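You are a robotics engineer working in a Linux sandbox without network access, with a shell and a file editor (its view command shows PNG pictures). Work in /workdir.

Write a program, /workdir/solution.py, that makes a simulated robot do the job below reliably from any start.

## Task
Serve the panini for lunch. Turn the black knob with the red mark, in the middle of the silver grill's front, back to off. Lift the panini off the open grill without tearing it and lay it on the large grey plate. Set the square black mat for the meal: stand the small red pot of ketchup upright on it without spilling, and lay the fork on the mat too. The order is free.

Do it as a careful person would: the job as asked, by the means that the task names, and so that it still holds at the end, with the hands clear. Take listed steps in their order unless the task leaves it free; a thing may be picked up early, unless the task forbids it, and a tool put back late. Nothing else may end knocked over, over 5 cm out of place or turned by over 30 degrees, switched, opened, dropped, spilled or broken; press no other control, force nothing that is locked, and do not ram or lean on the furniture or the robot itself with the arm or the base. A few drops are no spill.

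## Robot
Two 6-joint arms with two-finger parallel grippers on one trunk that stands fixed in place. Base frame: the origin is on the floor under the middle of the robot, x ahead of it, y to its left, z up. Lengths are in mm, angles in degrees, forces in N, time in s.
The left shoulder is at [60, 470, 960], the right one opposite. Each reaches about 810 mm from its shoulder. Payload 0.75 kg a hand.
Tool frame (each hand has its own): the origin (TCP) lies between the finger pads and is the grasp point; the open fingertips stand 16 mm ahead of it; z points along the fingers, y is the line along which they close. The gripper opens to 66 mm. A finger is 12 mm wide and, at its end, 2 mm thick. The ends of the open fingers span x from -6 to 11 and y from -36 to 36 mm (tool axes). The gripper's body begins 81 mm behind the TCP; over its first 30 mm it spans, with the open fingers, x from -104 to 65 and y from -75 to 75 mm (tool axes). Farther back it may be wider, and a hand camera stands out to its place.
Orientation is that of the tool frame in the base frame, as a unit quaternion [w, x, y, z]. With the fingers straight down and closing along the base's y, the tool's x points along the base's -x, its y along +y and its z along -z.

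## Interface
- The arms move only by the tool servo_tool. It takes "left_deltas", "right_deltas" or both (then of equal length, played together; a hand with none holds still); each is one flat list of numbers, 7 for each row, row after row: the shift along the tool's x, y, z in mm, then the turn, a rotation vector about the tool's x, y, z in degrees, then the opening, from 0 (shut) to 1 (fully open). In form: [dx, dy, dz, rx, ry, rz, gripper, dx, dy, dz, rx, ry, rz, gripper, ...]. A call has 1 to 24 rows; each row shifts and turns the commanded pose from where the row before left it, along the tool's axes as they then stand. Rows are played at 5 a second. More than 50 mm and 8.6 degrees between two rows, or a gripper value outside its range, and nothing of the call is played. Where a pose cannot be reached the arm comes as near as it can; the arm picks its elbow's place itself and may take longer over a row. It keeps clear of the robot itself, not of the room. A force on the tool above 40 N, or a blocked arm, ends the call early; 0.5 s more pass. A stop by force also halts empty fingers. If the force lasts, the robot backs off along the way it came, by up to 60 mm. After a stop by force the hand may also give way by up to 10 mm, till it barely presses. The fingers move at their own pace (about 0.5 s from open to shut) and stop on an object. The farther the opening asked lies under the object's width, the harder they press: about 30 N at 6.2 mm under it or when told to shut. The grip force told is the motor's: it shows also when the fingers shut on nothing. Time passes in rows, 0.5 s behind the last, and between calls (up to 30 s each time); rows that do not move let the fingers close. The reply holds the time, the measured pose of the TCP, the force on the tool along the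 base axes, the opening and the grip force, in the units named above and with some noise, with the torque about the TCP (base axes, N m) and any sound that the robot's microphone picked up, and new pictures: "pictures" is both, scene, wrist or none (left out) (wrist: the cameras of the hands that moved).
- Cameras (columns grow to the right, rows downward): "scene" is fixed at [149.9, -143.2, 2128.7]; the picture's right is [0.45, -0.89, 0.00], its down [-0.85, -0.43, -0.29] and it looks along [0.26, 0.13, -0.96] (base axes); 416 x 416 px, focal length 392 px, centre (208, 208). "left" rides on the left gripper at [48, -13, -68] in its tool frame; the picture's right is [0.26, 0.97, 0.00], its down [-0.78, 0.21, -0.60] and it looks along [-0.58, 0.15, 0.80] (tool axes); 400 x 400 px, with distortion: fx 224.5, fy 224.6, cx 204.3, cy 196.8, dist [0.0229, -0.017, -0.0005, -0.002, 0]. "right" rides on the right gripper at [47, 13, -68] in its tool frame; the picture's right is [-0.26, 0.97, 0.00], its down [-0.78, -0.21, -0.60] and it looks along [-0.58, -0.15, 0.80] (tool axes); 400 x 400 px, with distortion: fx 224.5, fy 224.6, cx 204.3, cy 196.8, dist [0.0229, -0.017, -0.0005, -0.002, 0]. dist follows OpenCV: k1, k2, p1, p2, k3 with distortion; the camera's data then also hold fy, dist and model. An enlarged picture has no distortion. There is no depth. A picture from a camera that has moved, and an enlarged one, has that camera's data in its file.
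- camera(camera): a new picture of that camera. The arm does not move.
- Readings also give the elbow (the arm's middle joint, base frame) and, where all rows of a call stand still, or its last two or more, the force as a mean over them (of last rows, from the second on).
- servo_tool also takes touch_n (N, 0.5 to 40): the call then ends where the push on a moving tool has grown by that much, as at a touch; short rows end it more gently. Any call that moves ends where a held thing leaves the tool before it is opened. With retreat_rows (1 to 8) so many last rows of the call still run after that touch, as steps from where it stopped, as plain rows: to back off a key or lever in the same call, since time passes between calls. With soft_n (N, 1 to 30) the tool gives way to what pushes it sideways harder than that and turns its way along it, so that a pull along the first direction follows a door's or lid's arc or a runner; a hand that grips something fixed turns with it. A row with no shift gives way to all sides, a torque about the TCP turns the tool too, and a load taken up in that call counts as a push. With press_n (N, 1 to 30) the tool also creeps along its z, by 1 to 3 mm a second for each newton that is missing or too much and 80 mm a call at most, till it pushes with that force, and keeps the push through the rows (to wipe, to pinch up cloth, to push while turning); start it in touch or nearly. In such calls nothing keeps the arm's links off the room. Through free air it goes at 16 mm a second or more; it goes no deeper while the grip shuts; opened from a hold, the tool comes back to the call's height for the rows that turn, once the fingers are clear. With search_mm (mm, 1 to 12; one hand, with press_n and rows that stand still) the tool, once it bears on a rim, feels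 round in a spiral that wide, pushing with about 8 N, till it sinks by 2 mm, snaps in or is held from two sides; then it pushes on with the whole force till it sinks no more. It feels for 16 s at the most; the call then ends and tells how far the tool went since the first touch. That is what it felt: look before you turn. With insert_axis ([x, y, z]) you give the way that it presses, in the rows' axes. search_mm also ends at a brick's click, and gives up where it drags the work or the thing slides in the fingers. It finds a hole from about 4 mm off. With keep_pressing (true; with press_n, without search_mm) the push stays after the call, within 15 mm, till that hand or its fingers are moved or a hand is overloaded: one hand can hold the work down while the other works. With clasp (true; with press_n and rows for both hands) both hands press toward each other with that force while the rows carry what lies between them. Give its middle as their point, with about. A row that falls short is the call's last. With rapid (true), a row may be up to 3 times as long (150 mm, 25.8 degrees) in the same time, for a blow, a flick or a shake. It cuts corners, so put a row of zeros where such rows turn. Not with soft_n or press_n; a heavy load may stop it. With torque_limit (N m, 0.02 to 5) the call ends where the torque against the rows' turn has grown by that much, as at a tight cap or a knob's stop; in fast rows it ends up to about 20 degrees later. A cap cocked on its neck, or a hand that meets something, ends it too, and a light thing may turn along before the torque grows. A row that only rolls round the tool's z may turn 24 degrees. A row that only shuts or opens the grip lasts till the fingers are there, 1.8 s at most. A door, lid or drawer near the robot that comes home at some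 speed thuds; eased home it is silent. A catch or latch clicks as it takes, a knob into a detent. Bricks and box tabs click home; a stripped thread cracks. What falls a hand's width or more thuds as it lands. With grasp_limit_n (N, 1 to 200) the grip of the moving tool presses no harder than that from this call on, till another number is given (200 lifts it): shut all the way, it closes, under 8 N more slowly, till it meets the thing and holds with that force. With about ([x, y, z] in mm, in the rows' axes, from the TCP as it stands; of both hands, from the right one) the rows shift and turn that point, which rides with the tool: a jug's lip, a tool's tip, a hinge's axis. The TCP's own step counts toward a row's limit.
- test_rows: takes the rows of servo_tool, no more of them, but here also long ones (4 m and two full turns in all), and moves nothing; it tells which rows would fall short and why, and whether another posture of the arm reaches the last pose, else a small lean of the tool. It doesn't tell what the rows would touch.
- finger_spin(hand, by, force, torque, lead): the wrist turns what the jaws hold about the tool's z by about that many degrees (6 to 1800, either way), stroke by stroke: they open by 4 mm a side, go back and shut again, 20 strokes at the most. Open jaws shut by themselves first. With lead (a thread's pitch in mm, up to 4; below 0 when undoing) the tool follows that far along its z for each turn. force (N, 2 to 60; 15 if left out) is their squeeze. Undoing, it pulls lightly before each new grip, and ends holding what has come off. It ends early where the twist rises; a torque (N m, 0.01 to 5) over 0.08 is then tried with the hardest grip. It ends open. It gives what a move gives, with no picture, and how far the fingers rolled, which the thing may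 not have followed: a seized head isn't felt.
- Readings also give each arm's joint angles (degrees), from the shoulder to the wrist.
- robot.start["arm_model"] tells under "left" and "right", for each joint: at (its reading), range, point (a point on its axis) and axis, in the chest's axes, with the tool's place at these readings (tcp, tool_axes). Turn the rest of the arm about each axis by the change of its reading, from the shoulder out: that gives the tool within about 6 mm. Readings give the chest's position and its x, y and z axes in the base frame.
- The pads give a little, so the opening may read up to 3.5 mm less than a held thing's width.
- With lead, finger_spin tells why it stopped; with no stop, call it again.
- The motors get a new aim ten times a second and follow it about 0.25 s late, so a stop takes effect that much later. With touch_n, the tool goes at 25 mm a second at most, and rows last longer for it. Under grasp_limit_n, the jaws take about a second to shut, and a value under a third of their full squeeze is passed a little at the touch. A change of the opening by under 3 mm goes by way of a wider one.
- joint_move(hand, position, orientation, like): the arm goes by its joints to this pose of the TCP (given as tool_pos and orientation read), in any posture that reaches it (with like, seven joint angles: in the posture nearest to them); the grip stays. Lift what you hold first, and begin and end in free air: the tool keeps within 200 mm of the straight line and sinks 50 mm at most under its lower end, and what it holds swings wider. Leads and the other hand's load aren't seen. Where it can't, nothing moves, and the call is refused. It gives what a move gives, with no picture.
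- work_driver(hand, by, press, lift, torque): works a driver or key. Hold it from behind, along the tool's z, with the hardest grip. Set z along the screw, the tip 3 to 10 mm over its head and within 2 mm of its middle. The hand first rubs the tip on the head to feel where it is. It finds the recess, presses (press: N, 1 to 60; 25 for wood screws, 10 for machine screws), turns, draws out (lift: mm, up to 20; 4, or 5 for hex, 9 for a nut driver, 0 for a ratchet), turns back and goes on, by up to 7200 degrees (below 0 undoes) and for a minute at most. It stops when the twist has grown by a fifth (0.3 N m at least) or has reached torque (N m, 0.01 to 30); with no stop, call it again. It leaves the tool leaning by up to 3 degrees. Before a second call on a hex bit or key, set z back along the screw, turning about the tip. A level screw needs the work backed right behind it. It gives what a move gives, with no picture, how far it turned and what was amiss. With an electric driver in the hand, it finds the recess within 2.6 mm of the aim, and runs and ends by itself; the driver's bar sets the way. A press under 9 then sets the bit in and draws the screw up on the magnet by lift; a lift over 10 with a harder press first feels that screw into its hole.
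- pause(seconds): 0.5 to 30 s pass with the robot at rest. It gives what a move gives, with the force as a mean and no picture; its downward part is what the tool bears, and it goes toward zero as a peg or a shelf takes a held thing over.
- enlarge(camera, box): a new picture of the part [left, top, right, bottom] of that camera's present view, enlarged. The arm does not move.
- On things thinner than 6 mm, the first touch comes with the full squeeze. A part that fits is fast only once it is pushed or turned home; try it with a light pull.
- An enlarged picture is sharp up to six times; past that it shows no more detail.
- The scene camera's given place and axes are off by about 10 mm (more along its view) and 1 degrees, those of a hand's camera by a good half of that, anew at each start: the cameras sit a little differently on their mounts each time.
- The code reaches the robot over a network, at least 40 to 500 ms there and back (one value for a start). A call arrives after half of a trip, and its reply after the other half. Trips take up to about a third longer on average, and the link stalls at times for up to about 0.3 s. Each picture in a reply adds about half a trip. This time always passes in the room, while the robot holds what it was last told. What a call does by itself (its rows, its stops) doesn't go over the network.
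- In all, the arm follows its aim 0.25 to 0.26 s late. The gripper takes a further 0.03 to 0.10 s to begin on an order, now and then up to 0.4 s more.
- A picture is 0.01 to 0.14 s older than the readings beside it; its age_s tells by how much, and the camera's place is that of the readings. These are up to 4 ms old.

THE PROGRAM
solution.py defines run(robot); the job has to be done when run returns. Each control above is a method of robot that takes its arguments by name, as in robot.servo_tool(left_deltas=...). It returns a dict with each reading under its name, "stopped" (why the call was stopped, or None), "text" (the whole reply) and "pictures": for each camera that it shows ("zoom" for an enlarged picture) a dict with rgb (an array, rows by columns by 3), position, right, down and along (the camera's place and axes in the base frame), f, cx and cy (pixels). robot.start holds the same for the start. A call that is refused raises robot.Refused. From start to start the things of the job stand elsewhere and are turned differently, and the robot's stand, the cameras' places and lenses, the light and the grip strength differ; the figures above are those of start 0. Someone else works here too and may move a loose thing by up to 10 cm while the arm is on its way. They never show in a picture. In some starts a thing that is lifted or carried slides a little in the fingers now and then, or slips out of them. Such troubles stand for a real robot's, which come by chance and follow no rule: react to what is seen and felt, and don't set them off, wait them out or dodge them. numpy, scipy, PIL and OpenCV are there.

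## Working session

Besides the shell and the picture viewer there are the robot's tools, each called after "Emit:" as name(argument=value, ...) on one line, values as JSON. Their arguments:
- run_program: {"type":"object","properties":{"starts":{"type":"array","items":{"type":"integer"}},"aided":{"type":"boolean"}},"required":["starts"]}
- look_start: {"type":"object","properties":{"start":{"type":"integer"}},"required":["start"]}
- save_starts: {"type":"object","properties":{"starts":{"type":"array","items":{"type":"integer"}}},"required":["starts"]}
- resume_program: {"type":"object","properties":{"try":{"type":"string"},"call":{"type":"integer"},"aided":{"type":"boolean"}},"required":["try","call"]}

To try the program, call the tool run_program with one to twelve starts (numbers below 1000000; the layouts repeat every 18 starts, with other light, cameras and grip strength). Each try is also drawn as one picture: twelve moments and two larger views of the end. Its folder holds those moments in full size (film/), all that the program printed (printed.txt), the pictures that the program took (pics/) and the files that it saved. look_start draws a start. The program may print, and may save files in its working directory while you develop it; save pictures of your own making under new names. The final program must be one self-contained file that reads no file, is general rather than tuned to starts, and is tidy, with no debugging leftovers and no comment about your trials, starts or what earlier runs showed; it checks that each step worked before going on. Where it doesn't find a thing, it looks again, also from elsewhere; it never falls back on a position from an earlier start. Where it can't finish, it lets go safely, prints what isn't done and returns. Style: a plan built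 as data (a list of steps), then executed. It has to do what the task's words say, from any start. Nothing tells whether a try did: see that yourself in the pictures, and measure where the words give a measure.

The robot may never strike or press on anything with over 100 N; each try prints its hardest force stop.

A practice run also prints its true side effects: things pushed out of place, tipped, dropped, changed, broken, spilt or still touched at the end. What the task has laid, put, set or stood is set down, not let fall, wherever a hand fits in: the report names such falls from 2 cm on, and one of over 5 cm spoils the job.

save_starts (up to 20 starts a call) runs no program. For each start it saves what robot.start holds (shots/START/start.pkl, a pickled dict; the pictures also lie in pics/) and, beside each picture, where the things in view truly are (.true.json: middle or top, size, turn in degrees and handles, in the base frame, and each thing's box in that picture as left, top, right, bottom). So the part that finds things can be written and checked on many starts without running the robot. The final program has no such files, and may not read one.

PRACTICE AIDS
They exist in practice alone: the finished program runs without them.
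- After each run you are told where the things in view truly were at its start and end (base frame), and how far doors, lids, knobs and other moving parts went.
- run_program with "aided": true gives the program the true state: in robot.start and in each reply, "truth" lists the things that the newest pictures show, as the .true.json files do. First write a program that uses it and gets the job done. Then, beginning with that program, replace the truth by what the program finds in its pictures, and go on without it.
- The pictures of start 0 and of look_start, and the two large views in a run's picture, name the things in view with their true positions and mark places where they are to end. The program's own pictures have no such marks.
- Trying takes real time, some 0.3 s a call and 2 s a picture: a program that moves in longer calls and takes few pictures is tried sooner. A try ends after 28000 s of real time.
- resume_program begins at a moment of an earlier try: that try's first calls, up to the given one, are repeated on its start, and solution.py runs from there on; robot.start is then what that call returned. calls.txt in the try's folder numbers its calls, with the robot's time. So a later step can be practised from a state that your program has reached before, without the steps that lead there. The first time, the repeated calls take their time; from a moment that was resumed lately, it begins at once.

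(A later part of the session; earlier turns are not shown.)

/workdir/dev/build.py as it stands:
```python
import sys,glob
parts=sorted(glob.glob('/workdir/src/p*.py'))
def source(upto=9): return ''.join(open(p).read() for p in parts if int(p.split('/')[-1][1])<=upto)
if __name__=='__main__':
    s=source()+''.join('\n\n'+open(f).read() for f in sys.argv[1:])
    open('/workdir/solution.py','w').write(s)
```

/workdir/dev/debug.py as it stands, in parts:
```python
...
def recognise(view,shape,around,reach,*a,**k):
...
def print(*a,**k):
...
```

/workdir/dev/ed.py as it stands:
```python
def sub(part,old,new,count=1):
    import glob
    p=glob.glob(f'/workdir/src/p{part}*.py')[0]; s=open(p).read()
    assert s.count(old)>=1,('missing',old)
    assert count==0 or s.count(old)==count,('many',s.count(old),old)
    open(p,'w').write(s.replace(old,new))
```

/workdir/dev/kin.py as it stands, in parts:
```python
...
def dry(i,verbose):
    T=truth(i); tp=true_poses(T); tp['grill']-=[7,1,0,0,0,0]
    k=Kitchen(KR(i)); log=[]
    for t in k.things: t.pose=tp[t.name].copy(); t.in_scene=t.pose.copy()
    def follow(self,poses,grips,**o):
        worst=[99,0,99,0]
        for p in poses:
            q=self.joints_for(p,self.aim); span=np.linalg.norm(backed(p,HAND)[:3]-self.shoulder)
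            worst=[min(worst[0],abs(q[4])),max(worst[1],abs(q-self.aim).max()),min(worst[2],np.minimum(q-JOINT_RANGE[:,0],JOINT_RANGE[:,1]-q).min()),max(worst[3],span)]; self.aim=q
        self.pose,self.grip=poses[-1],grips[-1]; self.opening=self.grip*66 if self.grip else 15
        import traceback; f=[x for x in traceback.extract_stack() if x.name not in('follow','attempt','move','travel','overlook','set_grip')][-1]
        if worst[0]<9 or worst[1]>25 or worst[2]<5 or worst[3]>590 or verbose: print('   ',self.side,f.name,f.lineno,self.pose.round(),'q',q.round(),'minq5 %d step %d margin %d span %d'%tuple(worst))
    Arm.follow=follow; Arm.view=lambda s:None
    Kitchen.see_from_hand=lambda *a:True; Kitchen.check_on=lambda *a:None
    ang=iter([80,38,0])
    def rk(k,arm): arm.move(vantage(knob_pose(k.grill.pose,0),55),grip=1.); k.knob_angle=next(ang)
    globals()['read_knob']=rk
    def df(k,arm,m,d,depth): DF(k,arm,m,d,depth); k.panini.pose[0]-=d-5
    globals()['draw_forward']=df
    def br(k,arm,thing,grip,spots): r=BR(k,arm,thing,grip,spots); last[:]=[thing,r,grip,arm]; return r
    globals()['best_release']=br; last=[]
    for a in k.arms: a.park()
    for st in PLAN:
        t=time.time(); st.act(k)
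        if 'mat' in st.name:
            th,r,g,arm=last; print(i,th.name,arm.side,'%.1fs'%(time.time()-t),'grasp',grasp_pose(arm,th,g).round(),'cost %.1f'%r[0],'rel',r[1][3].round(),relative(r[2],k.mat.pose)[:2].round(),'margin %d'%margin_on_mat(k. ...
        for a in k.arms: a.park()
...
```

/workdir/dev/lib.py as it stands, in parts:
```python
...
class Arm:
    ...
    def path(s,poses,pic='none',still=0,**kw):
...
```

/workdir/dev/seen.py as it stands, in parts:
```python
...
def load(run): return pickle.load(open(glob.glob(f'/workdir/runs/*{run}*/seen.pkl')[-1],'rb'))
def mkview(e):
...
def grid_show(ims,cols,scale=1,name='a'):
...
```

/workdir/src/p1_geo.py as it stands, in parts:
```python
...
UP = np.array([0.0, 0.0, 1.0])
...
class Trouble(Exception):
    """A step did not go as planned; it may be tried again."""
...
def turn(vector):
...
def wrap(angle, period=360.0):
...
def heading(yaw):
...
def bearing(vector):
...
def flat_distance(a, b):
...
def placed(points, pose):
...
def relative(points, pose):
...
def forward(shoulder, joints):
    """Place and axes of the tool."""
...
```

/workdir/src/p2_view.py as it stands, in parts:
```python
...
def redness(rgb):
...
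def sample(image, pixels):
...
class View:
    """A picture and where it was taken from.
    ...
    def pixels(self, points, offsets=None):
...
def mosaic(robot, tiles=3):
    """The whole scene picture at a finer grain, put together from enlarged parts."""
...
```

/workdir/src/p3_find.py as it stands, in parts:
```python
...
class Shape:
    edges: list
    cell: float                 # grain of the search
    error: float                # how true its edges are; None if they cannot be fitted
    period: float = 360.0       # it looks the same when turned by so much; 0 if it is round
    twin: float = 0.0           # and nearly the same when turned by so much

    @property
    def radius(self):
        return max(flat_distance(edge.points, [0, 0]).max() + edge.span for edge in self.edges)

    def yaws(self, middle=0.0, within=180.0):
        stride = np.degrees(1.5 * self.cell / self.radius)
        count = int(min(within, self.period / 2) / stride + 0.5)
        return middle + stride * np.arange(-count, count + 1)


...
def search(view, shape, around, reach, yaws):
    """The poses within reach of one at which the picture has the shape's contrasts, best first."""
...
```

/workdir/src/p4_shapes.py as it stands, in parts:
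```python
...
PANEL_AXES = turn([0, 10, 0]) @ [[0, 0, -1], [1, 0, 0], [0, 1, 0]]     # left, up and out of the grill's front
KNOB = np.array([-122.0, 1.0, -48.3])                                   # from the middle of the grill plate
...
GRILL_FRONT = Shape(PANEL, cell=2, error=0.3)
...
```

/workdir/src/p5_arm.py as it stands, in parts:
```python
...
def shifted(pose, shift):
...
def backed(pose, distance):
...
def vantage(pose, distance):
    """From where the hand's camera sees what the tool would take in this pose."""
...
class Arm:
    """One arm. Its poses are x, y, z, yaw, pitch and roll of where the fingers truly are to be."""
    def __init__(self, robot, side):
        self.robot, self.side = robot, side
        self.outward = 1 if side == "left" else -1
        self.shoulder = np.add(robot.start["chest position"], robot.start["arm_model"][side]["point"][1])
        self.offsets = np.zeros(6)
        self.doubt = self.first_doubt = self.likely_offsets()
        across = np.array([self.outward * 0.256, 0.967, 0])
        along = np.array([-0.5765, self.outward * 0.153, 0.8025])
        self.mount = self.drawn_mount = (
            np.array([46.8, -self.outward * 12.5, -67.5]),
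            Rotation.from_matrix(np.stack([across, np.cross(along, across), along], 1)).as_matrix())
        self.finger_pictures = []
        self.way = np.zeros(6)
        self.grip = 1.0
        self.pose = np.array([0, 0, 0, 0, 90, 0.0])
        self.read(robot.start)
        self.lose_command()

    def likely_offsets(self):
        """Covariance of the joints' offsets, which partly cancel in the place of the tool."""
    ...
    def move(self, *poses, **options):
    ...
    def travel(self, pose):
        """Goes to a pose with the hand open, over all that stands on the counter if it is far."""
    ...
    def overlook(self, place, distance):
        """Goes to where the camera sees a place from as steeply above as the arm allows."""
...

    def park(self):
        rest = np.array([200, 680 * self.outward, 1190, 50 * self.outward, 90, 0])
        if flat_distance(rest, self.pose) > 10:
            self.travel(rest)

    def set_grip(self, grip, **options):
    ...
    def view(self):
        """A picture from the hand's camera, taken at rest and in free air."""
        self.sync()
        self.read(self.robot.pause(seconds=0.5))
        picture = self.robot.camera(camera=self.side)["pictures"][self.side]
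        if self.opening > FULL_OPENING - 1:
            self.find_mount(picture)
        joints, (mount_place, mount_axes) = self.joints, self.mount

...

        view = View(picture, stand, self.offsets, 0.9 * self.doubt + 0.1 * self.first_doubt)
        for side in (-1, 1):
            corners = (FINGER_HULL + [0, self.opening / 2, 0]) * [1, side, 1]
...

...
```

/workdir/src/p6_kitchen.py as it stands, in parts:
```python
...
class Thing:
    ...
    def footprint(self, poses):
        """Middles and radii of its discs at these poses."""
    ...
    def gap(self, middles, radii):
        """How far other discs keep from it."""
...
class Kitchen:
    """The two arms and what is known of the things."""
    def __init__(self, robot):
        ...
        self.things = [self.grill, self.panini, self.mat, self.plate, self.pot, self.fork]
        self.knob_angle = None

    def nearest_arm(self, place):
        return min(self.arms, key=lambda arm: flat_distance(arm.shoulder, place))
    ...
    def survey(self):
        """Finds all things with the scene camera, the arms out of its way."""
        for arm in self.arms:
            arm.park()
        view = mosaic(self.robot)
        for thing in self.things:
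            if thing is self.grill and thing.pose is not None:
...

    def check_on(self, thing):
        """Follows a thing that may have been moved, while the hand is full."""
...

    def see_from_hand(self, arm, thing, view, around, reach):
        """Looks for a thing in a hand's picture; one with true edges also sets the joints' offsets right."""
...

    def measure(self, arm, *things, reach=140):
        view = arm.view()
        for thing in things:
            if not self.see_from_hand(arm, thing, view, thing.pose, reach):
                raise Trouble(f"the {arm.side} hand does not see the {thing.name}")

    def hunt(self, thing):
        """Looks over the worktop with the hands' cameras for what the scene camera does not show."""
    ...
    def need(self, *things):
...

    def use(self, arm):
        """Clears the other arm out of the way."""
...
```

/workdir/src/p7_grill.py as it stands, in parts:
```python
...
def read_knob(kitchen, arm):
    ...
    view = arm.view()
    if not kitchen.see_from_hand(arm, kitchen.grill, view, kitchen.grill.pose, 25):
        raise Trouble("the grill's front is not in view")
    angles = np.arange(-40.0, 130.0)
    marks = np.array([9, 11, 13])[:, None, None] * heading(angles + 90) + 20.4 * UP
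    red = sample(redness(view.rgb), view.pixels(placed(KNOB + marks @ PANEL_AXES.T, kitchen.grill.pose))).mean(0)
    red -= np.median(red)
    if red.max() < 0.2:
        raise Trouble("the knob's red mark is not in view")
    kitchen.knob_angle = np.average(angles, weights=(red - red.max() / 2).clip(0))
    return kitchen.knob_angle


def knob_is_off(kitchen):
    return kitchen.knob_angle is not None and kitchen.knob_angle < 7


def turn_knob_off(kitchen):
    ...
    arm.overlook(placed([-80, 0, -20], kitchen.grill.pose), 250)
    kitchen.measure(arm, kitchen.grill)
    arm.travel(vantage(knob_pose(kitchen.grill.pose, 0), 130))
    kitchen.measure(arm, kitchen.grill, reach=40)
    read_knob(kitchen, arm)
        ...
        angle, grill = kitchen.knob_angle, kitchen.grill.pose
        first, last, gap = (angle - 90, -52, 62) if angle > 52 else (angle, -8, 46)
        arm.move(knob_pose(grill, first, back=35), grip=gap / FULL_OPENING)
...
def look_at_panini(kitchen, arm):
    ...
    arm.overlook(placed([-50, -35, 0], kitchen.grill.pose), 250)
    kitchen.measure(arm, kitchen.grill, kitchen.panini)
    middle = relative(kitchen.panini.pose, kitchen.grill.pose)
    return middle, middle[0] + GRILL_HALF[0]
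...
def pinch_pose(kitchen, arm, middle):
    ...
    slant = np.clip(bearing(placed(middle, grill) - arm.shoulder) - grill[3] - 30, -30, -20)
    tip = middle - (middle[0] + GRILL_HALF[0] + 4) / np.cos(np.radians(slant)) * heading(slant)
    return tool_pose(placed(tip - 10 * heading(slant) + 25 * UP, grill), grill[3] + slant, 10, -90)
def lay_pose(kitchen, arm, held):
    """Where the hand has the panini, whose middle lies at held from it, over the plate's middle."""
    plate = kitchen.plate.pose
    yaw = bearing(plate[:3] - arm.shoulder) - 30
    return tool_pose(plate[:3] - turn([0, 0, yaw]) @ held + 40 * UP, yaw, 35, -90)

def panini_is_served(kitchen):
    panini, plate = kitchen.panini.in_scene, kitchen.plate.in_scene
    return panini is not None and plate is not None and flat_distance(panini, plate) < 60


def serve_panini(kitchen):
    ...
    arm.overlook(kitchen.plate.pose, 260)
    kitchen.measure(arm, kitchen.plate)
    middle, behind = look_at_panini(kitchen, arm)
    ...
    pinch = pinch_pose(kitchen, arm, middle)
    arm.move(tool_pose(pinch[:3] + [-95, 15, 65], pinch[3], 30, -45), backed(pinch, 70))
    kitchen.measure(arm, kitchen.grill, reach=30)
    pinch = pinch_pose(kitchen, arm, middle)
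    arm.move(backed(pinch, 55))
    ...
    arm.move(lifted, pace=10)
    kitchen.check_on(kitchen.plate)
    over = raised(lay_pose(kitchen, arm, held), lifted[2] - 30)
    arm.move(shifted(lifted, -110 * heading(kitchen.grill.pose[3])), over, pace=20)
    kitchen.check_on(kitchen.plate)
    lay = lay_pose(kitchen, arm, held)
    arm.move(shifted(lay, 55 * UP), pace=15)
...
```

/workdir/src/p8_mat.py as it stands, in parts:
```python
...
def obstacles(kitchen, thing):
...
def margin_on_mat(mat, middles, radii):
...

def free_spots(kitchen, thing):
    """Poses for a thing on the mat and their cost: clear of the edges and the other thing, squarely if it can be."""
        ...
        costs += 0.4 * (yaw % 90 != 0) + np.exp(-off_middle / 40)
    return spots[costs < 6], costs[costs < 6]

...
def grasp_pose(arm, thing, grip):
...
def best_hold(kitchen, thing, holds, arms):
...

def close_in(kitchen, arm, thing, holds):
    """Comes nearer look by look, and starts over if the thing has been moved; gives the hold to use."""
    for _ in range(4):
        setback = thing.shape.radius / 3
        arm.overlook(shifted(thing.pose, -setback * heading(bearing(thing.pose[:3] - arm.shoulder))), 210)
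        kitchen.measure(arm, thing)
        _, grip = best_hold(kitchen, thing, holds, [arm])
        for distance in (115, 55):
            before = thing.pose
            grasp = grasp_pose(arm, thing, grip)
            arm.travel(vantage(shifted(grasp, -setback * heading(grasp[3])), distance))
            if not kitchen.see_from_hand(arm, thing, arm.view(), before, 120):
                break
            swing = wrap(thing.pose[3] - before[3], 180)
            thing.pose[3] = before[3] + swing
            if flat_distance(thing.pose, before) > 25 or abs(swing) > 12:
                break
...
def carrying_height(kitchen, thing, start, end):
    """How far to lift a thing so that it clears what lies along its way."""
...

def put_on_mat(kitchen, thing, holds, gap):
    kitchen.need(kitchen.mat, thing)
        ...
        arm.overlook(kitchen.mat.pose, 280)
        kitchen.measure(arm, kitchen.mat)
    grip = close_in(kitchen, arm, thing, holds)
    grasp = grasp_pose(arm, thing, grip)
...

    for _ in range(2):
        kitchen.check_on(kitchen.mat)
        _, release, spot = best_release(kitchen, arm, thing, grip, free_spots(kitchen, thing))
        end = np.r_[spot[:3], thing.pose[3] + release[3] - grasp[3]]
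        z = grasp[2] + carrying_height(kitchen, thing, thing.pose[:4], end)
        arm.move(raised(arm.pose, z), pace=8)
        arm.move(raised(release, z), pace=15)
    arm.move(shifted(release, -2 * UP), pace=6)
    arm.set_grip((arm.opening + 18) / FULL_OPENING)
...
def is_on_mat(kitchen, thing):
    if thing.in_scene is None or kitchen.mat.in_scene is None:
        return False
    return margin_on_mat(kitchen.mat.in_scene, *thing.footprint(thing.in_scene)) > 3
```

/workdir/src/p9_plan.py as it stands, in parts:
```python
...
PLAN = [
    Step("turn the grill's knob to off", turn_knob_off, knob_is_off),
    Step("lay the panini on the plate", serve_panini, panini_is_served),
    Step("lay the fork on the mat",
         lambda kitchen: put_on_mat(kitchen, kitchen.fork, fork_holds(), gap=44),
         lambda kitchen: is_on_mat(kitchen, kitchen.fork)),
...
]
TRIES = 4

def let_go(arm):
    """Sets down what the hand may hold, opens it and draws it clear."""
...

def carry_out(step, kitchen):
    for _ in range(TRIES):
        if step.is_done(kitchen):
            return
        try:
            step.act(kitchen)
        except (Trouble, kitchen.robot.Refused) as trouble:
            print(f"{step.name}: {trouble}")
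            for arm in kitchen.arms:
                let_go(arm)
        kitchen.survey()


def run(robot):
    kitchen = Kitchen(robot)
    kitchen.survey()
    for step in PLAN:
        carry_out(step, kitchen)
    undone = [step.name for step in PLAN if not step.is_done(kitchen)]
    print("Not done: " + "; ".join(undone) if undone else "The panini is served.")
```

View /workdir/v/a.png

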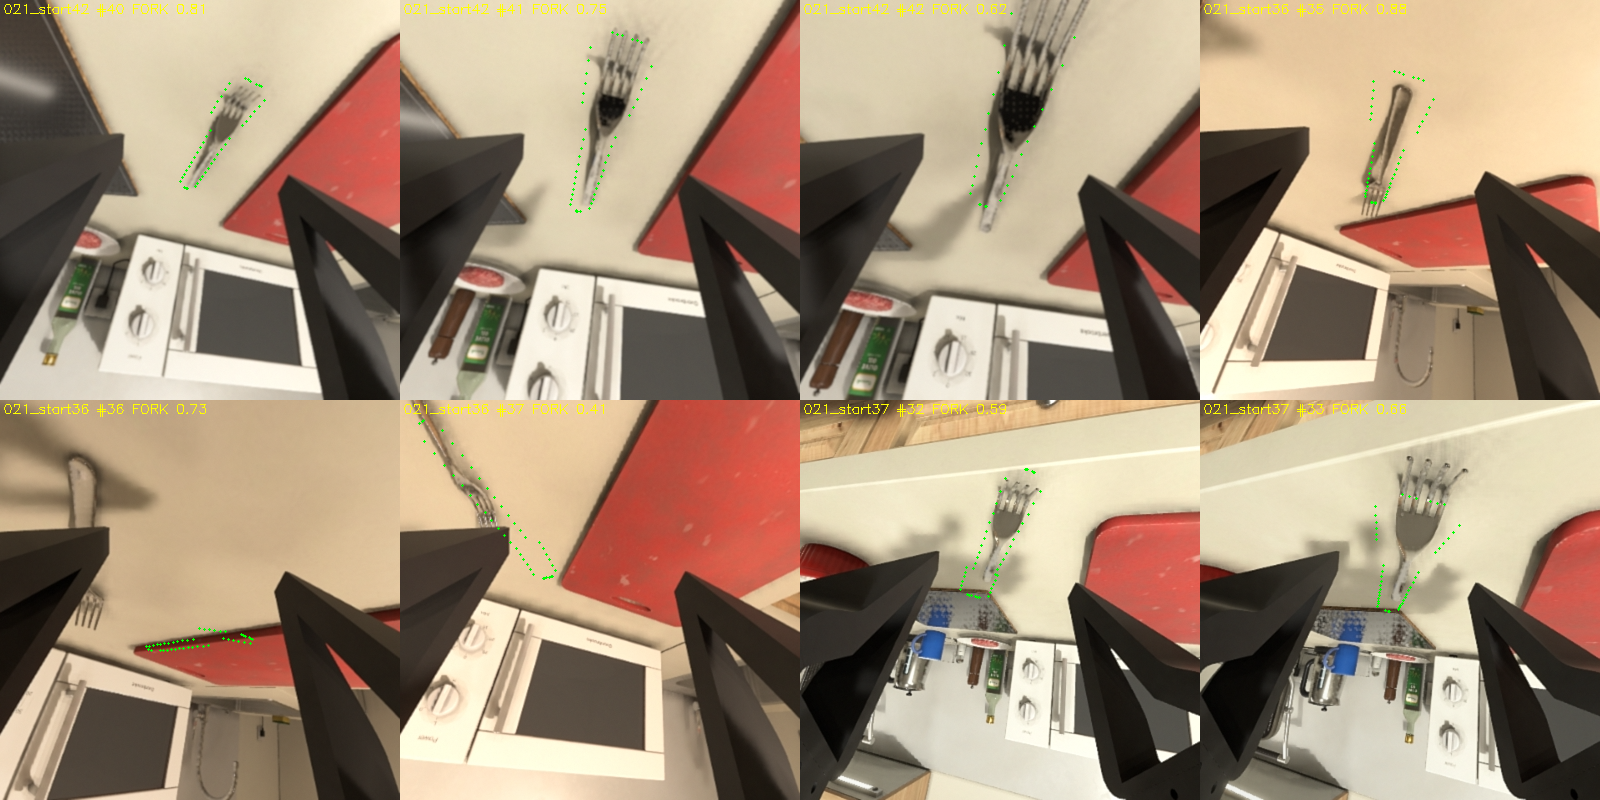

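```bash
cd /workdir && cat > dev/knob.py <<'E'
import sys; sys.argv=['x']; __name__='m'
exec(open('/workdir/dev/seen.py').read())
import re
K=[]
for d in sorted(glob.glob('/workdir/runs/02[01]_*')):
    S=pickle.load(open(d+'/seen.pkl','rb')); L=open(d+'/log.txt').read().split('\n')
    for i,l in enumerate(L):
        if 'KNOB' in l:
            e=S[int(re.search(r'#(\d+)',L[i-1])[1])]; v=mkview(e); v.offsets=e['soff']; a=float(l.split()[-1])
            K.append((v,np.r_[e['pose'][:2],1004,e['pose'][3],0,0],a,e['pose']))
def read(v,g,h,dx=0):
    angles = np.arange(-40.0, 130.0)
    marks = np.array([9, 11, 13])[:, None, None] * heading(angles + 90) + h * UP+[dx,0,0]
    red = sample(redness(v.rgb), v.pixels(placed(KNOB + marks @ PANEL_AXES.T, g))).mean(0)
    red -= np.median(red)
    return np.average(angles, weights=(red - red.max() / 2).clip(0)),red.max()
for full in (0,1):
  for h in (17,18,19,20.4,22):
    print(full,h,np.array([read(v,p if full else g,h)[0] for v,g,a,p in K if a>60]),np.array([read(v,p if full else g,h)[0] for v,g,a,p in K if a<10]))
ims=[]
for v,g,a,p in K[:12]:
    s=np.arange(-28,28,0.2); G=np.stack(np.broadcast_arrays(-s,-s[:,None],19.),-1)
    im=sample(v.rgb,v.pixels(placed(KNOB+G@PANEL_AXES.T,p))).copy(); im[140,::4]=(0,255,0); im[::4,140]=(0,255,0); ims.append(im)
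grid_show(ims,6,0.9)
E
python dev/knob.py
```

```text
0 17 [77.5 77.7 78.9 79.5 77.6 79.5 81.7 78.6 78.2 79. ] [ 1.5 -2.  -2.4 -1.2 -1.8 -3.  -0.3]
0 18 [76.  76.2 77.4 77.8 75.9 78.  80.  76.9 76.8 77.7] [ 1.  -2.2 -2.6 -1.5 -2.1 -3.4 -0.6]
0 19 [74.4 74.7 76.  76.2 74.3 76.4 78.2 75.2 75.4 76.3] [ 0.6 -2.5 -2.9 -1.8 -2.4 -3.7 -0.9]
0 20.4 [72.2 72.5 73.9 73.9 72.  74.2 75.7 72.8 73.4 74.4] [-0.1 -2.7 -3.3 -2.3 -3.  -4.3 -1.2]
0 22 [69.5 70.  71.6 71.2 69.2 71.7 72.7 69.9 71.1 72.1] [-0.8 -3.1 -3.6 -2.9 -3.5 -4.8 -1.6]
1 17 [82.5 81.6 81.4 81.3 81.7 81.8 81.5 82.2 81.8 81.4] [ 2.6 -1.9 -2.4 -1.1 -2.1 -2.1 -0.2]
1 18 [80.9 80.2 80.  79.7 80.1 80.3 79.7 80.5 80.4 80. ] [ 2.  -2.  -2.4 -1.4 -2.5 -2.6 -0.4]
1 19 [79.4 78.7 78.5 78.  78.5 78.8 78.  78.9 79.  78.7] [ 1.6 -2.3 -2.6 -1.8 -2.8 -3.  -0.7]
1 20.4 [77.3 76.6 76.5 75.7 76.2 76.5 75.4 76.5 77.1 76.8] [ 0.9 -2.6 -3.  -2.2 -3.3 -3.5 -1.1]
1 22 [74.7 74.2 74.2 73.  73.4 74.  72.4 73.7 74.9 74.6] [ 0.1 -2.9 -3.5 -2.7 -3.8 -4.1 -1.5]
```

View /workdir/v/a.png

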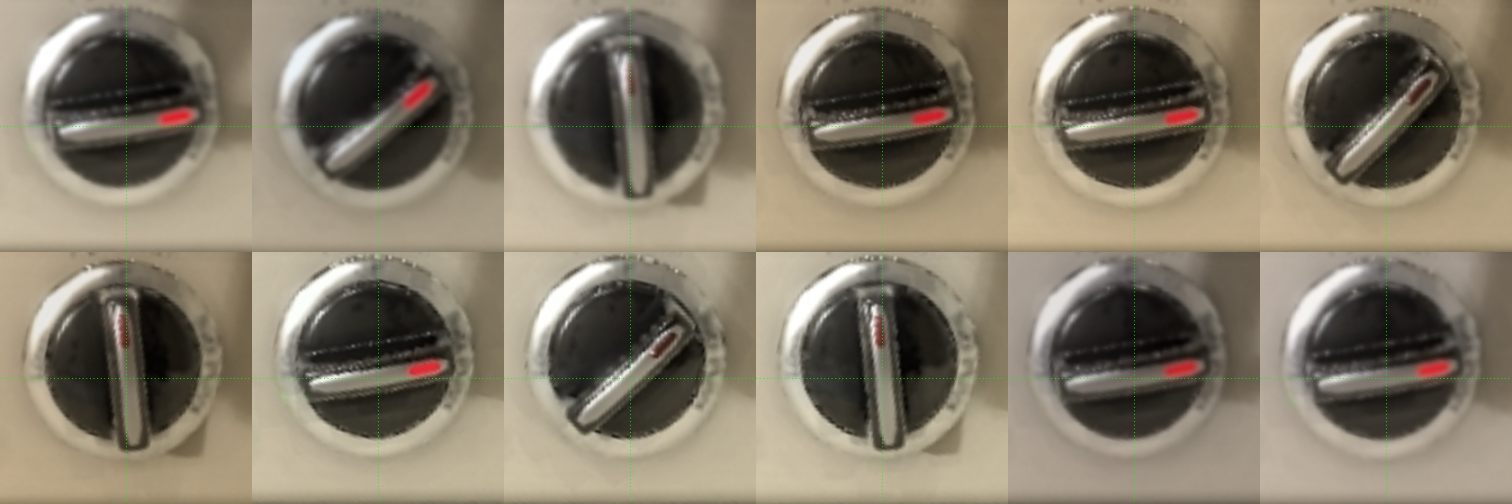

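```bash
cd /workdir && cat >> dev/knob.py <<'E'
print('off marks',np.round([read(v,p,18)[1] for v,g,a,p in K if a<60],2).tolist())
E
python dev/knob.py | tail -1; cat > dev/infl.py <<'E'
import sys; sys.argv=['x']; __name__='m'
exec(open('/workdir/dev/seen.py').read())
first=Arm.likely_offsets(None)
for d in sorted(glob.glob('/workdir/runs/02[01]_*')):
    S=[e for e in pickle.load(open(d+'/seen.pkl','rb')) if e['shape']=='GRILL_FRONT']
    print(d[-7:])
    for infl in (0,0.1,0.3):
        off,doubt,pose=np.zeros(6),first,S[0]['around']; out=[]
        for e in S:
            v=mkview(e); v.offsets,v.doubt=off,(1-infl)*doubt+infl*first
            s=recognise(v,GRILL_FRONT,pose,e['reach'],*e['a'],**e['k']); off,doubt=s.offsets,s.doubt; pose=np.r_[s.pose[:2],1004,s.pose[3],0,0]
            # tip relative to the grill, as the arm would see it
            tip=relative(forward(e['cl']['shoulder'],e['cl']['joints']+off)[0],pose)
            out.append((s.support,pose,tip))
        print('  ',infl,'knob',out[2][1][[0,1,3]],'%.2f'%out[2][0],out[2][2],'| over',out[-2][1][[0,1,3]],'%.2f'%out[-2][0],'| pinch',out[-1][1][[0,1,3]],'%.2f'%out[-1][0],out[-1][2])
E
python dev/infl.py; grep -E "PLATE|serve_panini" runs/021_start41/log.txt | cut -c1-110 | sed -n 3,20p
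```

```text
off marks [1.2599999904632568, 0.20000000298023224, 0.3499999940395355, 0.38999998569488525, 0.36000001430511475, 0.4000000059604645, 0.25, 0.3100000023841858, 0.3100000023841858, 0.4000000059604645, 0.3199999928474426, 0.4300000071525574, 0.2199999988079071, 0.25]
start21
   0 knob [ 758.7 -322.5   -4.6] 0.83 [-182.7    2.4   -2.9] | over [ 751.3 -318.8   -3.7] 0.59 | pinch [ 765.2 -331.3   -4.6] 0.65 [-209.9  -17.4   36.2]
   0.1 knob [ 755.9 -323.    -4.4] 0.86 [-182.     3.4   -3.8] | over [ 753.  -317.1   -4.2] 0.62 | pinch [ 759.7 -315.2   -1.8] 0.58 [-207.7  -15.2   34.3]
   0.3 knob [ 754.8 -326.2   -5.1] 0.86 [-181.8    3.5   -3.9] | over [ 763.2 -328.7   -8.2] 0.63 | pinch [ 783.4 -315.3  -14.9] 0.56 [-229.3  -48.7   37.2]
start36
   0 knob [ 804.4 -313.4   -1.9] 0.93 [-184.9    3.4   -3. ] | over [ 797.6 -308.1   -1.1] 0.87 | pinch [ 809.  -327.2   -1.7] 0.57 [-212.5  -12.5   35.6]
   0.1 knob [ 802.3 -313.2   -1.8] 0.91 [-184.6    3.6   -3.7] | over [ 797.2 -308.1   -1.7] 0.87 | pinch [ 804.8 -323.2   -3. ] 0.59 [-210.3  -17.6   33.7]
   0.3 knob [ 801.6 -310.7   -1.2] 0.91 [-184.7    3.8   -3.8] | over [ 796.5 -302.8   -1.2] 0.88 | pinch [ 801.9 -324.5   -3.8] 0.83 [-208.4  -18.6   32.4]
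start37
   0 knob [ 755.8 -359.9   -2.1] 0.94 [-185.5    1.    -2.7] | over [ 748.8 -351.1   -1.1] 0.85 | pinch [ 756.4 -367.1   -2.7] 0.82 [-207.   -12.6   31.7]
   0.1 knob [ 754.6 -360.2   -2. ] 0.94 [-185.3    1.1   -3. ] | over [ 748.9 -353.4   -1.7] 0.85 | pinch [ 755.2 -366.2   -2.9] 0.81 [-206.7  -13.4   30.7]
   0.3 knob [ 754.  -360.8   -2.1] 0.94 [-185.2    1.1   -3. ] | over [ 749.1 -350.5   -1.3] 0.85 | pinch [ 754.3 -365.5   -2.8] 0.86 [-206.3  -13.3   30.6]
start38
   0 knob [ 761.5 -407.3   -1.7] 0.85 [-182.4    3.5   -3.8] | over [ 754.1 -403.6   -1.6] 0.84 | pinch [ 770.  -420.4   -4. ] 0.55 [-212.6   -5.2   32. ]
   0.1 knob [ 759.2 -407.    -1.6] 0.86 [-182.     3.6   -4.4] | over [ 754.7 -404.4   -2. ] 0.85 | pinch [ 763.7 -423.1   -4.6] 0.76 [-208.2   -7.4   29.8]
   0.3 knob [ 757.9 -407.9   -1.6] 0.86 [-181.8    3.6   -4.4] | over [ 755.3 -405.    -2.5] 0.86 | pinch [ 763.2 -415.7   -3.8] 0.69 [-208.6   -7.7   29.7]
start40
   0 knob [ 753.8 -250.     0.1] 0.89 [-186.1    3.    -2.4] | over [ 742.7 -238.3    0.9] 0.78 | pinch [ 752.9 -259.1   -2.4] 0.86 [-209.1  -22.4   35.4]
   0.1 knob [ 752.8 -249.7    0.3] 0.89 [-185.8    3.    -2.5] | over [ 740.3 -234.2    2. ] 0.78 | pinch [ 750.6 -256.4   -2.3] 0.86 [-208.5  -23.2   34.8]
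   0.3 knob [ 752.6 -250.3    0.4] 0.89 [-185.6    2.9   -2.4] | over [ 742.3 -238.9    1.4] 0.78 | pinch [ 752.3 -260.8   -2.8] 0.85 [-208.4  -23.7   34.7]
start41
   0 knob [ 757.1 -265.8   -2.6] 0.91 [-184.9    2.3   -3.4] | over [ 750.  -258.8   -1.5] 0.81 | pinch [ 759.3 -272.4   -3. ] 0.66 [-209.2  -18.    34.3]
   0.1 knob [ 754.  -263.7   -2.2] 0.92 [-184.6    3.    -4.3] | over [ 748.9 -254.3   -1.3] 0.81 | pinch [ 755.3 -264.9   -2.6] 0.64 [-208.2  -19.5   33. ]
   0.3 knob [ 753.  -269.    -3.3] 0.92 [-184.2    2.9   -4.2] | over [ 750.9 -257.2   -2.1] 0.81 | pinch [ 760.8 -266.4   -5.6] 0.67 [-213.1  -26.5   33.9]
start42
   0 knob [ 756.5 -257.9   -2.2] 0.87 [-182.8    4.6   -3.8] | over [ 753.6 -255.9   -1.3] 0.74 | pinch [ 758.9 -270.5   -4.1] 0.77 [-205.5   -5.7   33.7]
   0.1 knob [ 754.5 -259.4   -2.4] 0.88 [-182.5    4.6   -4.3] | over [ 754.7 -255.2   -2.2] 0.72 | pinch [ 757.7 -274.5   -4.8] 0.78 [-205.    -6.7   33. ]
   0.3 knob [ 753.9 -260.7   -2.6] 0.88 [-182.3    4.7   -4.3] | over [ 756.8 -258.6   -3.6] 0.73 | pinch [ 757.5 -275.8   -5. ] 0.78 [-205.1   -6.7   32.9]
 53  78.7 r serve_panini:890 [ 279. -263. 1144.   43.   70.    0.] off [-0.9 -1.5 -1.6] w 66.0/66 g 0.0 F [-7.
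 55  79.9    SEE#16 PLATE hand 0.94 [ 393.4 -182.9  916.2    0. ] from [ 379. -169.  917.    0.] offs [-1.6  1
 73 111.9 r serve_panini:902 [ 556. -277. 1041.  -21.   10.  -90.] off [-1.4 -0.6 -0.6] w 65.9/66 g 0.1 F [3. 
 76 114.5 r serve_panini:905 [ 578. -289. 1039.  -23.   10.  -90.] off [-2.7  0.1  0.1] w 65.9/66 g 0.1 F [-11
 77 116.5 r serve_panini:907 [ 628. -311. 1029.  -23.   10.  -90.] off [-1.4  0.7  0.5] w 65.9/66 g 0.0 F [-15
 78 119.8 r serve_panini:908 [ 628. -311. 1029.  -23.   10.  -90.] off [ 0.4  0.8 -0.1] w 34.3/0 g 3.2 F [-12.
 79 121.5 r serve_panini:917 [ 628. -311. 1074.  -23.   10.  -90.] off [-0.6 -0.9 -5.7] w 32.8/0 g 4.0 F [ -0.
 80 121.5    SEE#24 PLATE scene 0.93 [ 379.4 -169.1  917.     0. ] from [ 379. -169.  917.    0.] offs [-0.   
 81 126.0 r serve_panini:920 [ 347. -192. 1044.   11.   35.  -90.] off [ 0.2  0.4 -4.3] w 33.1/0 g 3.4 F [ 6. 
 82 126.0    SEE#25 PLATE scene 0.85 [ 380.6 -170.7  916.9    0. ] from [ 379. -169.  917.    0.] offs [-0.   
 83 127.7 r serve_panini:923 [ 347. -192. 1012.   11.   35.  -90.] off [-0.2  1.  -3.1] w 33.1/0 g 3.8 F [0. 1
 84 129.8 r serve_panini:924 [ 347. -192.  957.   11.   35.  -90.] off [-1.   0.9  0.1] w 33.1/0 g 3.7 F [-1. 
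 85 131.4 r serve_panini:928 [ 354. -190.  967.   11.   35.  -90.] off [-1.   1.2 -1.4] w 57.4/57 g 0.5 F [ -1
 86 134.1 r serve_panini:930 [ 295. -202.  981.   11.   35.  -90.] off [-0.4 -0.6 -1.6] w 57.0/57 g 0.1 F [ 6.
 87 135.6 r serve_panini:931 [ 285. -203. 1051.   11.   35.  -90.] off [ 0.8 -0.7 -0.5] w 57.0/57 g 0.1 F [  2
 99 143.9    SEE#29 PLATE scene 0.98 [ 379.2 -168.9  917.     0. ] from [540.   0. 917.   0.] offs [ 0.  -0.  
136 194.2    SEE#41 PLATE scene 0.98 [ 379.2 -169.1  917.     0. ] from [540.   0. 917.   0.] offs [ 0.  -0.  
169 236.8    SEE#52 PLATE scene 0.97 [ 379.  -168.5  917.     0. ] from [540.   0. 917.   0.] offs [ 0.  -0.  
```

```bash
cd /workdir && cp -r src src_v1 && python - <<'E'
import sys; sys.path.insert(0,'dev')
from ed import sub
# arm
sub(5,"""        view = View(picture, stand, self.offsets, 0.9 * self.doubt + 0.1 * self.first_doubt)
""","""        self.doubt = 0.92 * self.doubt + 0.08 * self.first_doubt
        view = View(picture, stand, self.offsets, self.doubt)
""")
sub(5,"""    def park(self):
        rest = np.array([200, 680 * self.outward, 1190, 50 * self.outward, 90, 0])
        if flat_distance(rest, self.pose) > 10:
            self.travel(rest)
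""","""    @property
    def parked(self):
        return flat_distance(self.rest, self.pose) < 10

    def park(self):
        if not self.parked:
            self.travel(self.rest)
""")
sub(5,"""        self.offsets = np.zeros(6)
        self.doubt = self.first""","""        self.rest = np.array([200, 680 * self.outward, 1190, 50 * self.outward, 90, 0])
        self.offsets = np.zeros(6)
        self.doubt = self.first""")
# kitchen
sub(6,"""        self.knob_angle = None
""","""        self.knob_angle = None
        self.surveyed = False
""")
sub(6,"""        for arm in self.arms:
            arm.park()
        view = mosaic(self.robot)
""","""        if self.surveyed and all(arm.parked for arm in self.arms):
            return
        for arm in self.arms:
            arm.park()
        view = mosaic(self.robot)
        self.surveyed = True
""")
a=open('src/p6_kitchen.py').read(); i=a.index("    def see_from_hand"); j=a.index("    def hunt")
a=a[:i]+'''    def see_from_hand(self, arm, thing, view, around, reach, within=180.0):
        """Looks for a thing in a hand's picture; one with true edges also sets the joints' offsets right."""
        view.offsets, view.doubt = arm.offsets, arm.doubt * (1e-4 if thing is self.panini else 1)
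        if thing is self.grill:
            sighting = recognise(view, GRILL_FRONT, around, reach, min(within, 6), yaw_spread=1.5)
        else:
            sighting = recognise(view, thing.shape, around, reach, within)
        if sighting.support < 0.5:
            return None
        if thing is not self.panini:
            arm.offsets, arm.doubt = sighting.offsets, sighting.doubt
        thing.pose, thing.measured_by = np.r_[sighting.pose[:2], around[2], sighting.pose[3], 0, 0], arm
        return sighting

    def measure(self, arm, thing, reach, within=180.0, view=None):
        sighting = self.see_from_hand(arm, thing, view or arm.view(), thing.pose, reach, within)
        if sighting is None:
            raise Trouble(f"the {arm.side} hand does not see the {thing.name} where it was")
        return sighting

'''+a[j:]
a=a.replace('''    def use(self, arm):''','''    def pair(self, thing, base):
        """The poses of two things, if it can be as one and the same camera sees them."""
        if thing.in_scene is not None and base.in_scene is not None:
            return thing.in_scene, base.in_scene
        self.need(thing, base)
        return thing.pose, base.pose

    def use(self, arm):''')
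open('src/p6_kitchen.py','w').write(a)
# knob
sub(7,"""    if not kitchen.see_from_hand(arm, kitchen.grill, view, kitchen.grill.pose, 25):
        raise Trouble("the grill's front is not in view")
""","""    grill = kitchen.measure(arm, kitchen.grill, 25, view=view)
""")
sub(7,"""heading(angles + 90) + 20.4 * UP
    red = sample(redness(view.rgb), view.pixels(placed(KNOB + marks @ PANEL_AXES.T, kitchen.grill.pose))).mean(0)
""","""heading(angles + 90) + 18 * UP
    pixels = view.pixels(placed(KNOB + marks @ PANEL_AXES.T, grill.pose), grill.offsets)
    red = sample(redness(view.rgb), pixels).mean(0)
""")
sub(7,"red.max() < 0.2","red.max() < 0.08")
sub(7,"""    return kitchen.knob_angle


def knob_is_off""","""

def knob_is_off""")
sub(7,"kitchen.knob_angle < 7","kitchen.knob_angle < 5")
sub(7,"""    kitchen.measure(arm, kitchen.grill)
    arm.travel""","""    kitchen.measure(arm, kitchen.grill, 70)
    arm.travel""")
sub(7,"kitchen.grill, reach=40","kitchen.grill, 40")
sub(7,"(angle, -8, 46)","(angle, -7, 46)")
sub(7,"""    kitchen.measure(arm, kitchen.grill, kitchen.panini)
""","""    view = arm.view()
    kitchen.measure(arm, kitchen.grill, 60, view=view)
    kitchen.measure(arm, kitchen.panini, 140, view=view)
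""")
sub(7,"GRILL_HALF[0] + 4)","GRILL_HALF[0] + 6)")
sub(7,"""turn([0, 0, yaw]) @ held + 40 * UP, yaw, 35, -90)""","""turn([0, 0, yaw]) @ (held - [20, 0, 0]) + 40 * UP, yaw, 35, -90)""")
sub(7,'''    """Where the hand has the panini, whose middle lies at held from it, over the plate's middle."""''','''    """Where the hand lets go of the panini, whose middle lies at held from it; it follows the fingers a little."""''')
sub(7,"""    panini, plate = kitchen.panini.in_scene, kitchen.plate.in_scene
    return panini is not None and plate is not None and flat_distance(panini, plate) < 60
""","""    return flat_distance(*kitchen.pair(kitchen.panini, kitchen.plate)) < 60
""")
sub(7,"kitchen.measure(arm, kitchen.plate)","kitchen.measure(arm, kitchen.plate, 140)")
sub(7,"""pinch[3], 30, -45), backed(pinch, 70))
    kitchen.measure(arm, kitchen.grill, reach=30)
""","""pinch[3], 30, -45), shifted(backed(pinch, 75), -22 * UP))
    kitchen.see_from_hand(arm, kitchen.grill, arm.view(), kitchen.grill.pose, 24, within=3)
""")
sub(7,"""    kitchen.check_on(kitchen.plate)
    lay = lay_pose(kitchen, arm, held)
    arm.move(shifted(lay, 55 * UP), pace=15)
    arm.move(lay, pace=8)
""","""    for _ in range(2):
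        kitchen.check_on(kitchen.plate)
        lay = lay_pose(kitchen, arm, held)
        arm.move(shifted(lay, 55 * UP), pace=15)
    arm.move(lay, pace=8)
""")
# mat
a=open('src/p8_mat.py').read(); i=a.index("def close_in"); j=a.index("def put_on_mat")
a=a[:i]+'''def close_in(kitchen, arm, thing, holds):
    """Comes nearer look by look, to make sure that the thing is still there; gives the hold to use."""
    setback = thing.shape.radius / 3
    arm.overlook(shifted(thing.pose, -setback * heading(bearing(thing.pose[:3] - arm.shoulder))), 210)
    kitchen.measure(arm, thing, 55, within=20)
    _, grip = best_hold(kitchen, thing, holds, [arm])
    for distance in (115, 55):
        before, grasp = thing.pose, grasp_pose(arm, thing, grip)
        arm.travel(vantage(shifted(grasp, -setback * heading(grasp[3])), distance))
        kitchen.measure(arm, thing, 20, within=10)
        if thing is kitchen.fork:   # from close by its ends are not well seen
            thing.pose[:3] -= relative(thing.pose, before)[0] * heading(before[3])
    return grip


'''+a[j:]
a=a.replace('''def free_spots(kitchen, thing):''','''def carrying_height(kitchen, thing, spots):
    """How far to lift a thing so that it clears what lies along its way to these spots."""
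    start = thing.pose[:4]
    ends = np.c_[spots[:, :3], start[3] + wrap(spots[:, 3] - start[3])]
    middles, radii = thing.footprint(np.linspace(start, ends, 12))
    tops = np.full(len(spots), 8)
    for other in obstacles(kitchen, thing):
        gaps = other.gap(middles, radii)
        tops = np.maximum(tops, (gaps.min(0) < np.minimum(gaps[0] - 3, 25)) * (other.top + 6))
    return tops + 20


def free_spots(kitchen, thing):''')
a=a.replace('''    return spots[costs < 6], costs[costs < 6]''','''    spots, costs = spots[costs < 6], costs[costs < 6]
    return spots, costs + carrying_height(kitchen, thing, spots) / 25''')
a=a.replace('''        kitchen.measure(arm, kitchen.mat)
''','''        kitchen.measure(arm, kitchen.mat, 140, within=40)
    for other in (kitchen.pot, kitchen.fork):
        if other.in_scene is not None and kitchen.mat.in_scene is not None:
            other.pose = shifted(other.in_scene, kitchen.mat.pose[:3] - kitchen.mat.in_scene[:3])
''')
a=a.replace('''        end = np.r_[spot[:3], thing.pose[3] + release[3] - grasp[3]]
        z = grasp[2] + carrying_height(kitchen, thing, thing.pose[:4], end)
''','''        z = grasp[2] + carrying_height(kitchen, thing, spot[None])[0]
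''')
a=a.replace("shifted(release, -2 * UP)","shifted(release, -UP)")
a=a.replace('''    if thing.in_scene is None or kitchen.mat.in_scene is None:
        return False
    return margin_on_mat(kitchen.mat.in_scene, *thing.footprint(thing.in_scene)) > 3''','''    pose, mat = kitchen.pair(thing, kitchen.mat)
    return margin_on_mat(mat, *thing.footprint(pose)) > 3''')
open('src/p8_mat.py','w').write(a)
a=open('src/p9_plan.py').read(); i=a.index("def carry_out")
a=a[:i]+'''def carry_out(step, kitchen):
    """Looks, acts and looks again till the step is done or the tries are spent; tells whether it is done."""
    for tries_left in range(TRIES, -1, -1):
        try:
            kitchen.survey()
            if step.is_done(kitchen):
                return True
            if tries_left:
                step.act(kitchen)
        except (Trouble, kitchen.robot.Refused) as trouble:
            print(f"{step.name}: {trouble}")
            for arm in kitchen.arms:
                let_go(arm)
    return False


def run(robot):
    kitchen = Kitchen(robot)
    done = {}
    for step in PLAN * 2:   # the second round sees to it that all still holds
        done[step.name] = carry_out(step, kitchen)
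    undone = [name for name, is_done in done.items() if not is_done]
    print("Not done: " + "; ".join(undone) if undone else "The panini is served.")
'''
a=a.replace("TRIES = 4","TRIES = 3")
open('src/p9_plan.py','w').write(a)
k=open('dev/kin.py').read()
k=k.replace("Kitchen.see_from_hand=lambda *a:True","Kitchen.see_from_hand=lambda *a,**k:True").replace("'margin %d'%margin_on_mat(k.mat.pose,*th.footprint(r[2])));","'margin %d'%margin_on_mat(k.mat.pose,*th.footprint(r[2])),'h',carrying_height(k,th,r[2][None])); th.in_scene=np.r_[r[2],0,0];")
open('dev/kin.py','w').write(k)
E
python dev/kin.py | cut -c1-200 | grep -v park
```

```text
0 fork left 0.3s grasp [520. 460. 927.  38.  65.   0.] cost 1.6 rel -0.0 [-88.   0.] margin 47 h [28]
0 pot left 0.8s grasp [314.  58. 954. -51.  60.   0.] cost 1.4 rel -60.0 [ 38. -38.] margin 62 h [28]
1 fork left 0.2s grasp [354. 423. 927. -26.  57.   0.] cost 1.7 rel -1.0 [ -0. -75.] margin 51 h [28]
1 pot left 0.6s grasp [340. 157. 954. -58.  60.   0.] cost 1.5 rel -61.0 [50. 37.] margin 55 h [28]
2 fork left 0.2s grasp [510. 320. 926.   0.  50.   0.] cost 1.5 rel -0.0 [-88.   0.] margin 47 h [28]
2 pot left 0.7s grasp [355. 143. 954. -38.  52.   0.] cost 1.6 rel -25.0 [ 25. -38.] margin 62 h [28]
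3 fork left 0.2s grasp [488. 466. 927.  37.  65.   0.] cost 1.6 rel 4.0 [ 0. 75.] margin 52 h [28]
3 pot left 0.7s grasp [282. 196. 954. -61.  60.   0.] cost 1.5 rel -56.0 [-50. -38.] margin 55 h [28]
4 fork left 0.2s grasp [415. 502. 926. -77.  85.   0.] cost 1.6 rel -90.0 [ -0. -75.] margin 52 h [28]
4 pot left 0.7s grasp [320. 196. 954. -39.  60.   0.] cost 2.2 rel -40.0 [-38.  38.] margin 62 h [48]
5 fork left 0.2s grasp [364. 534. 927.  30.  65.   0.] cost 1.7 rel 8.0 [ 0. 75.] margin 51 h [28]
5 pot left 0.7s grasp [303. 247. 954. -49.  60.   0.] cost 1.4 rel -52.0 [-37. -38.] margin 62 h [28]
6 fork left 0.2s grasp [508. 529. 926.  -2.  75.   0.] cost 1.6 rel 21.0 [ -0. -75.] margin 52 h [28]
6 pot left 0.7s grasp [267. 241. 954. -54.  70.   0.] cost 1.9 rel -64.0 [62. 62.] margin 37 h [28]
7 fork left 0.2s grasp [519. 451. 927. -54.  65.   0.] cost 1.6 rel -90.0 [ -0. -75.] margin 52 h [28]
7 pot left 0.7s grasp [262.  72. 954. -62.  60.   0.] cost 2.4 rel -60.0 [-38.  38.] margin 62 h [48]
8 fork left 0.2s grasp [406. 401. 927.  33.  57.   0.] cost 1.6 rel -2.0 [ 0. 75.] margin 51 h [28]
8 pot left 0.7s grasp [265.  66. 954. -54.  52.   0.] cost 1.4 rel -62.0 [-38. -38.] margin 62 h [28]
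9 fork left 0.2s grasp [530. 521. 926.  46.  75.   0.] cost 1.8 rel 0.0 [-88.   0.] margin 47 h [28]
9 pot left 0.7s grasp [272. 184. 954. -54.  70.   0.] cost 1.3 rel -55.0 [ 38. -38.] margin 62 h [28]
10 fork left 0.2s grasp [389. 472. 926.  33.  50.   0.] cost 1.6 rel 3.0 [-0. 75.] margin 51 h [28]
10 pot left 0.7s grasp [278.  87. 954. -75.  52.   0.] cost 1.5 rel -67.0 [-50. -37.] margin 54 h [28]
11 fork left 0.2s grasp [582. 535. 927.  45.  57.   0.] cost 1.7 rel -0.0 [-88.   0.] margin 47 h [28]
11 pot left 0.7s grasp [328. 181. 954. -57.  60.   0.] cost 1.3 rel -55.0 [ 38. -38.] margin 62 h [28]
12 fork left 0.2s grasp [508. 392. 927.   6.  65.   0.] cost 1.5 rel 0.0 [-88.   0.] margin 47 h [28]
12 pot left 0.7s grasp [286. 169. 954. -51.  60.   0.] cost 1.3 rel -50.0 [ 38. -25.] margin 67 h [28]
13 fork left 0.2s grasp [418. 531. 926.  54.  75.   0.] cost 1.9 rel 0.0 [-88.   0.] margin 47 h [28]
13 pot left 0.7s grasp [274. 109. 954. -50.  70.   0.] cost 1.3 rel -50.0 [ 38. -38.] margin 62 h [28]
14 fork left 0.2s grasp [452. 436. 927. -36.  65.   0.] cost 1.6 rel -3.0 [-88.   0.] margin 46 h [28]
14 pot left 0.7s grasp [310. 161. 954. -61.  60.   0.] cost 1.3 rel -58.0 [ 37. -37.] margin 62 h [28]
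15 fork left 0.2s grasp [431. 292. 926.  37.  50.   0.] cost 4.2 rel -24.0 [-38.  62.] margin 25 h [28]
15 pot right 0.5s grasp [ 332. -109.  954.   56.   52.    0.] cost 2.2 rel 56.0 [-63. -62.] margin 37 h [28]
16 fork left 0.2s grasp [497. 472. 926. -93.  85.   0.] cost 1.8 rel -90.0 [ -0. -88.] margin 44 h [28]
16 pot left 0.7s grasp [304. 187. 954. -44.  60.   0.] cost 2.2 rel -40.0 [-38.  25.] margin 67 h [48]
17 fork left 0.2s grasp [511. 341. 927. -16.  57.   0.] cost 1.6 rel -1.0 [88.  0.] margin 47 h [28]
17 pot left 0.7s grasp [298. 106. 954. -60.  60.   0.] cost 1.5 rel -61.0 [-37.  37.] margin 62 h [28]
```

```bash
cd /workdir && python dev/build.py dev/debug.py; cat > dev/sumlog.py <<'E'
import sys,glob,re
for d in sorted(glob.glob(f'/workdir/runs/{sys.argv[1]}_*'),key=lambda s:int(s.split('start')[1])):
    L=open(d+'/log.txt').read().split('\n'); out=[]
    prev=0
    for l in L:
        if 'KNOB' in l: out.append('K%s'%round(float(l.split()[-1])))
        elif m:=re.search(r'(\w+):\d+ \[.*off \[(.*?)\] w ([\d.]+)/(\d+)',l):
            shut=m[4]=='0'
            if shut and not prev: out.append('%s:%s'%(m[1][:1],m[3]))
            if not shut and prev and abs(float(lastw)-float(firstw))>1.5: out[-1]+='>'+lastw
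            if shut and not prev: firstw=m[3]
            if m[1]=='draw_forward' and m[4]=='33' and 'draw' not in last: out.append('d')
            prev=shut; lastw=m[3]; last=m[1]
        elif m:=re.search(r'SEE#(\d+) (\w+) (\w+) ([\d.]+)',l):
            if float(m[4])<(0.6 if m[3]=='hand' else 0.7): out.append('[#%s %s %s %s]'%(m[1],m[2][:7],m[3][0],m[4]))
        elif 'STOP' in l: out.append('STOP@'+l.split()[0])
        elif 'SOUND' in l: out.append('SOUND@'+l.split()[0]+l[15:60])
        elif 'PRINT' in l and 'served' not in l: out.append('!'+l.split(':',1)[1][:45]+'!')
    print(d.split('start')[1],' '.join(out))
E
python dev/sumlog.py 021
```

```text
36 K69 t:36.7>14.8 K73 t:36.6 K36 t:8.3 K-12 d d s:32.8 [#37 FORK h 0.41] ! the left hand does not see the fork! p:6.9 p:6.0
37 K72 t:36.1 K38 t:8.7 K-4 d s:47.9 s:34.4>32.2 [#24 PANINI s 0.65] [#32 FORK h 0.59] p:8.1 [#36 PANINI s 0.65] p:6.0 [#47 PANINI s 0.65]
38 K68 t:36.8>16.1 K72 t:36.5 K42 t:8.5 K-6 d s:33.7 [#25 PANINI s 0.48] p:7.5 [#39 PANINI s 0.52] p:6.2 [#50 PANINI s 0.50]
40 [#4 POT s 0.17] K74 t:36.2 K39 t:8.5 K-12 [#14 POT s 0.17] d s:33.6>30.8 [#24 PANINI s 0.56] [#28 POT s 0.17] p:7.4 [#36 PANINI s 0.56] [#40 POT s 0.17] [#42 POT h 0.02] [#43 POT h 0.06] p:5.9 [#50 PANINI s 0.56]
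41 K70 t:36.8 K34 t:8.7 K-14 d d s:34.3 [#26 PANINI s 0.62] p:7.8 [#38 PANINI s 0.62] p:6.2 [#49 PANINI s 0.62]
42 K72 t:36.6 STOP@26>22.9 K73 t:36.3 K37 t:8.5 K-7 d d d d d s:33.7>29.5 ! the fork cannot be made out from close by! p:6.7 p:4.3
```

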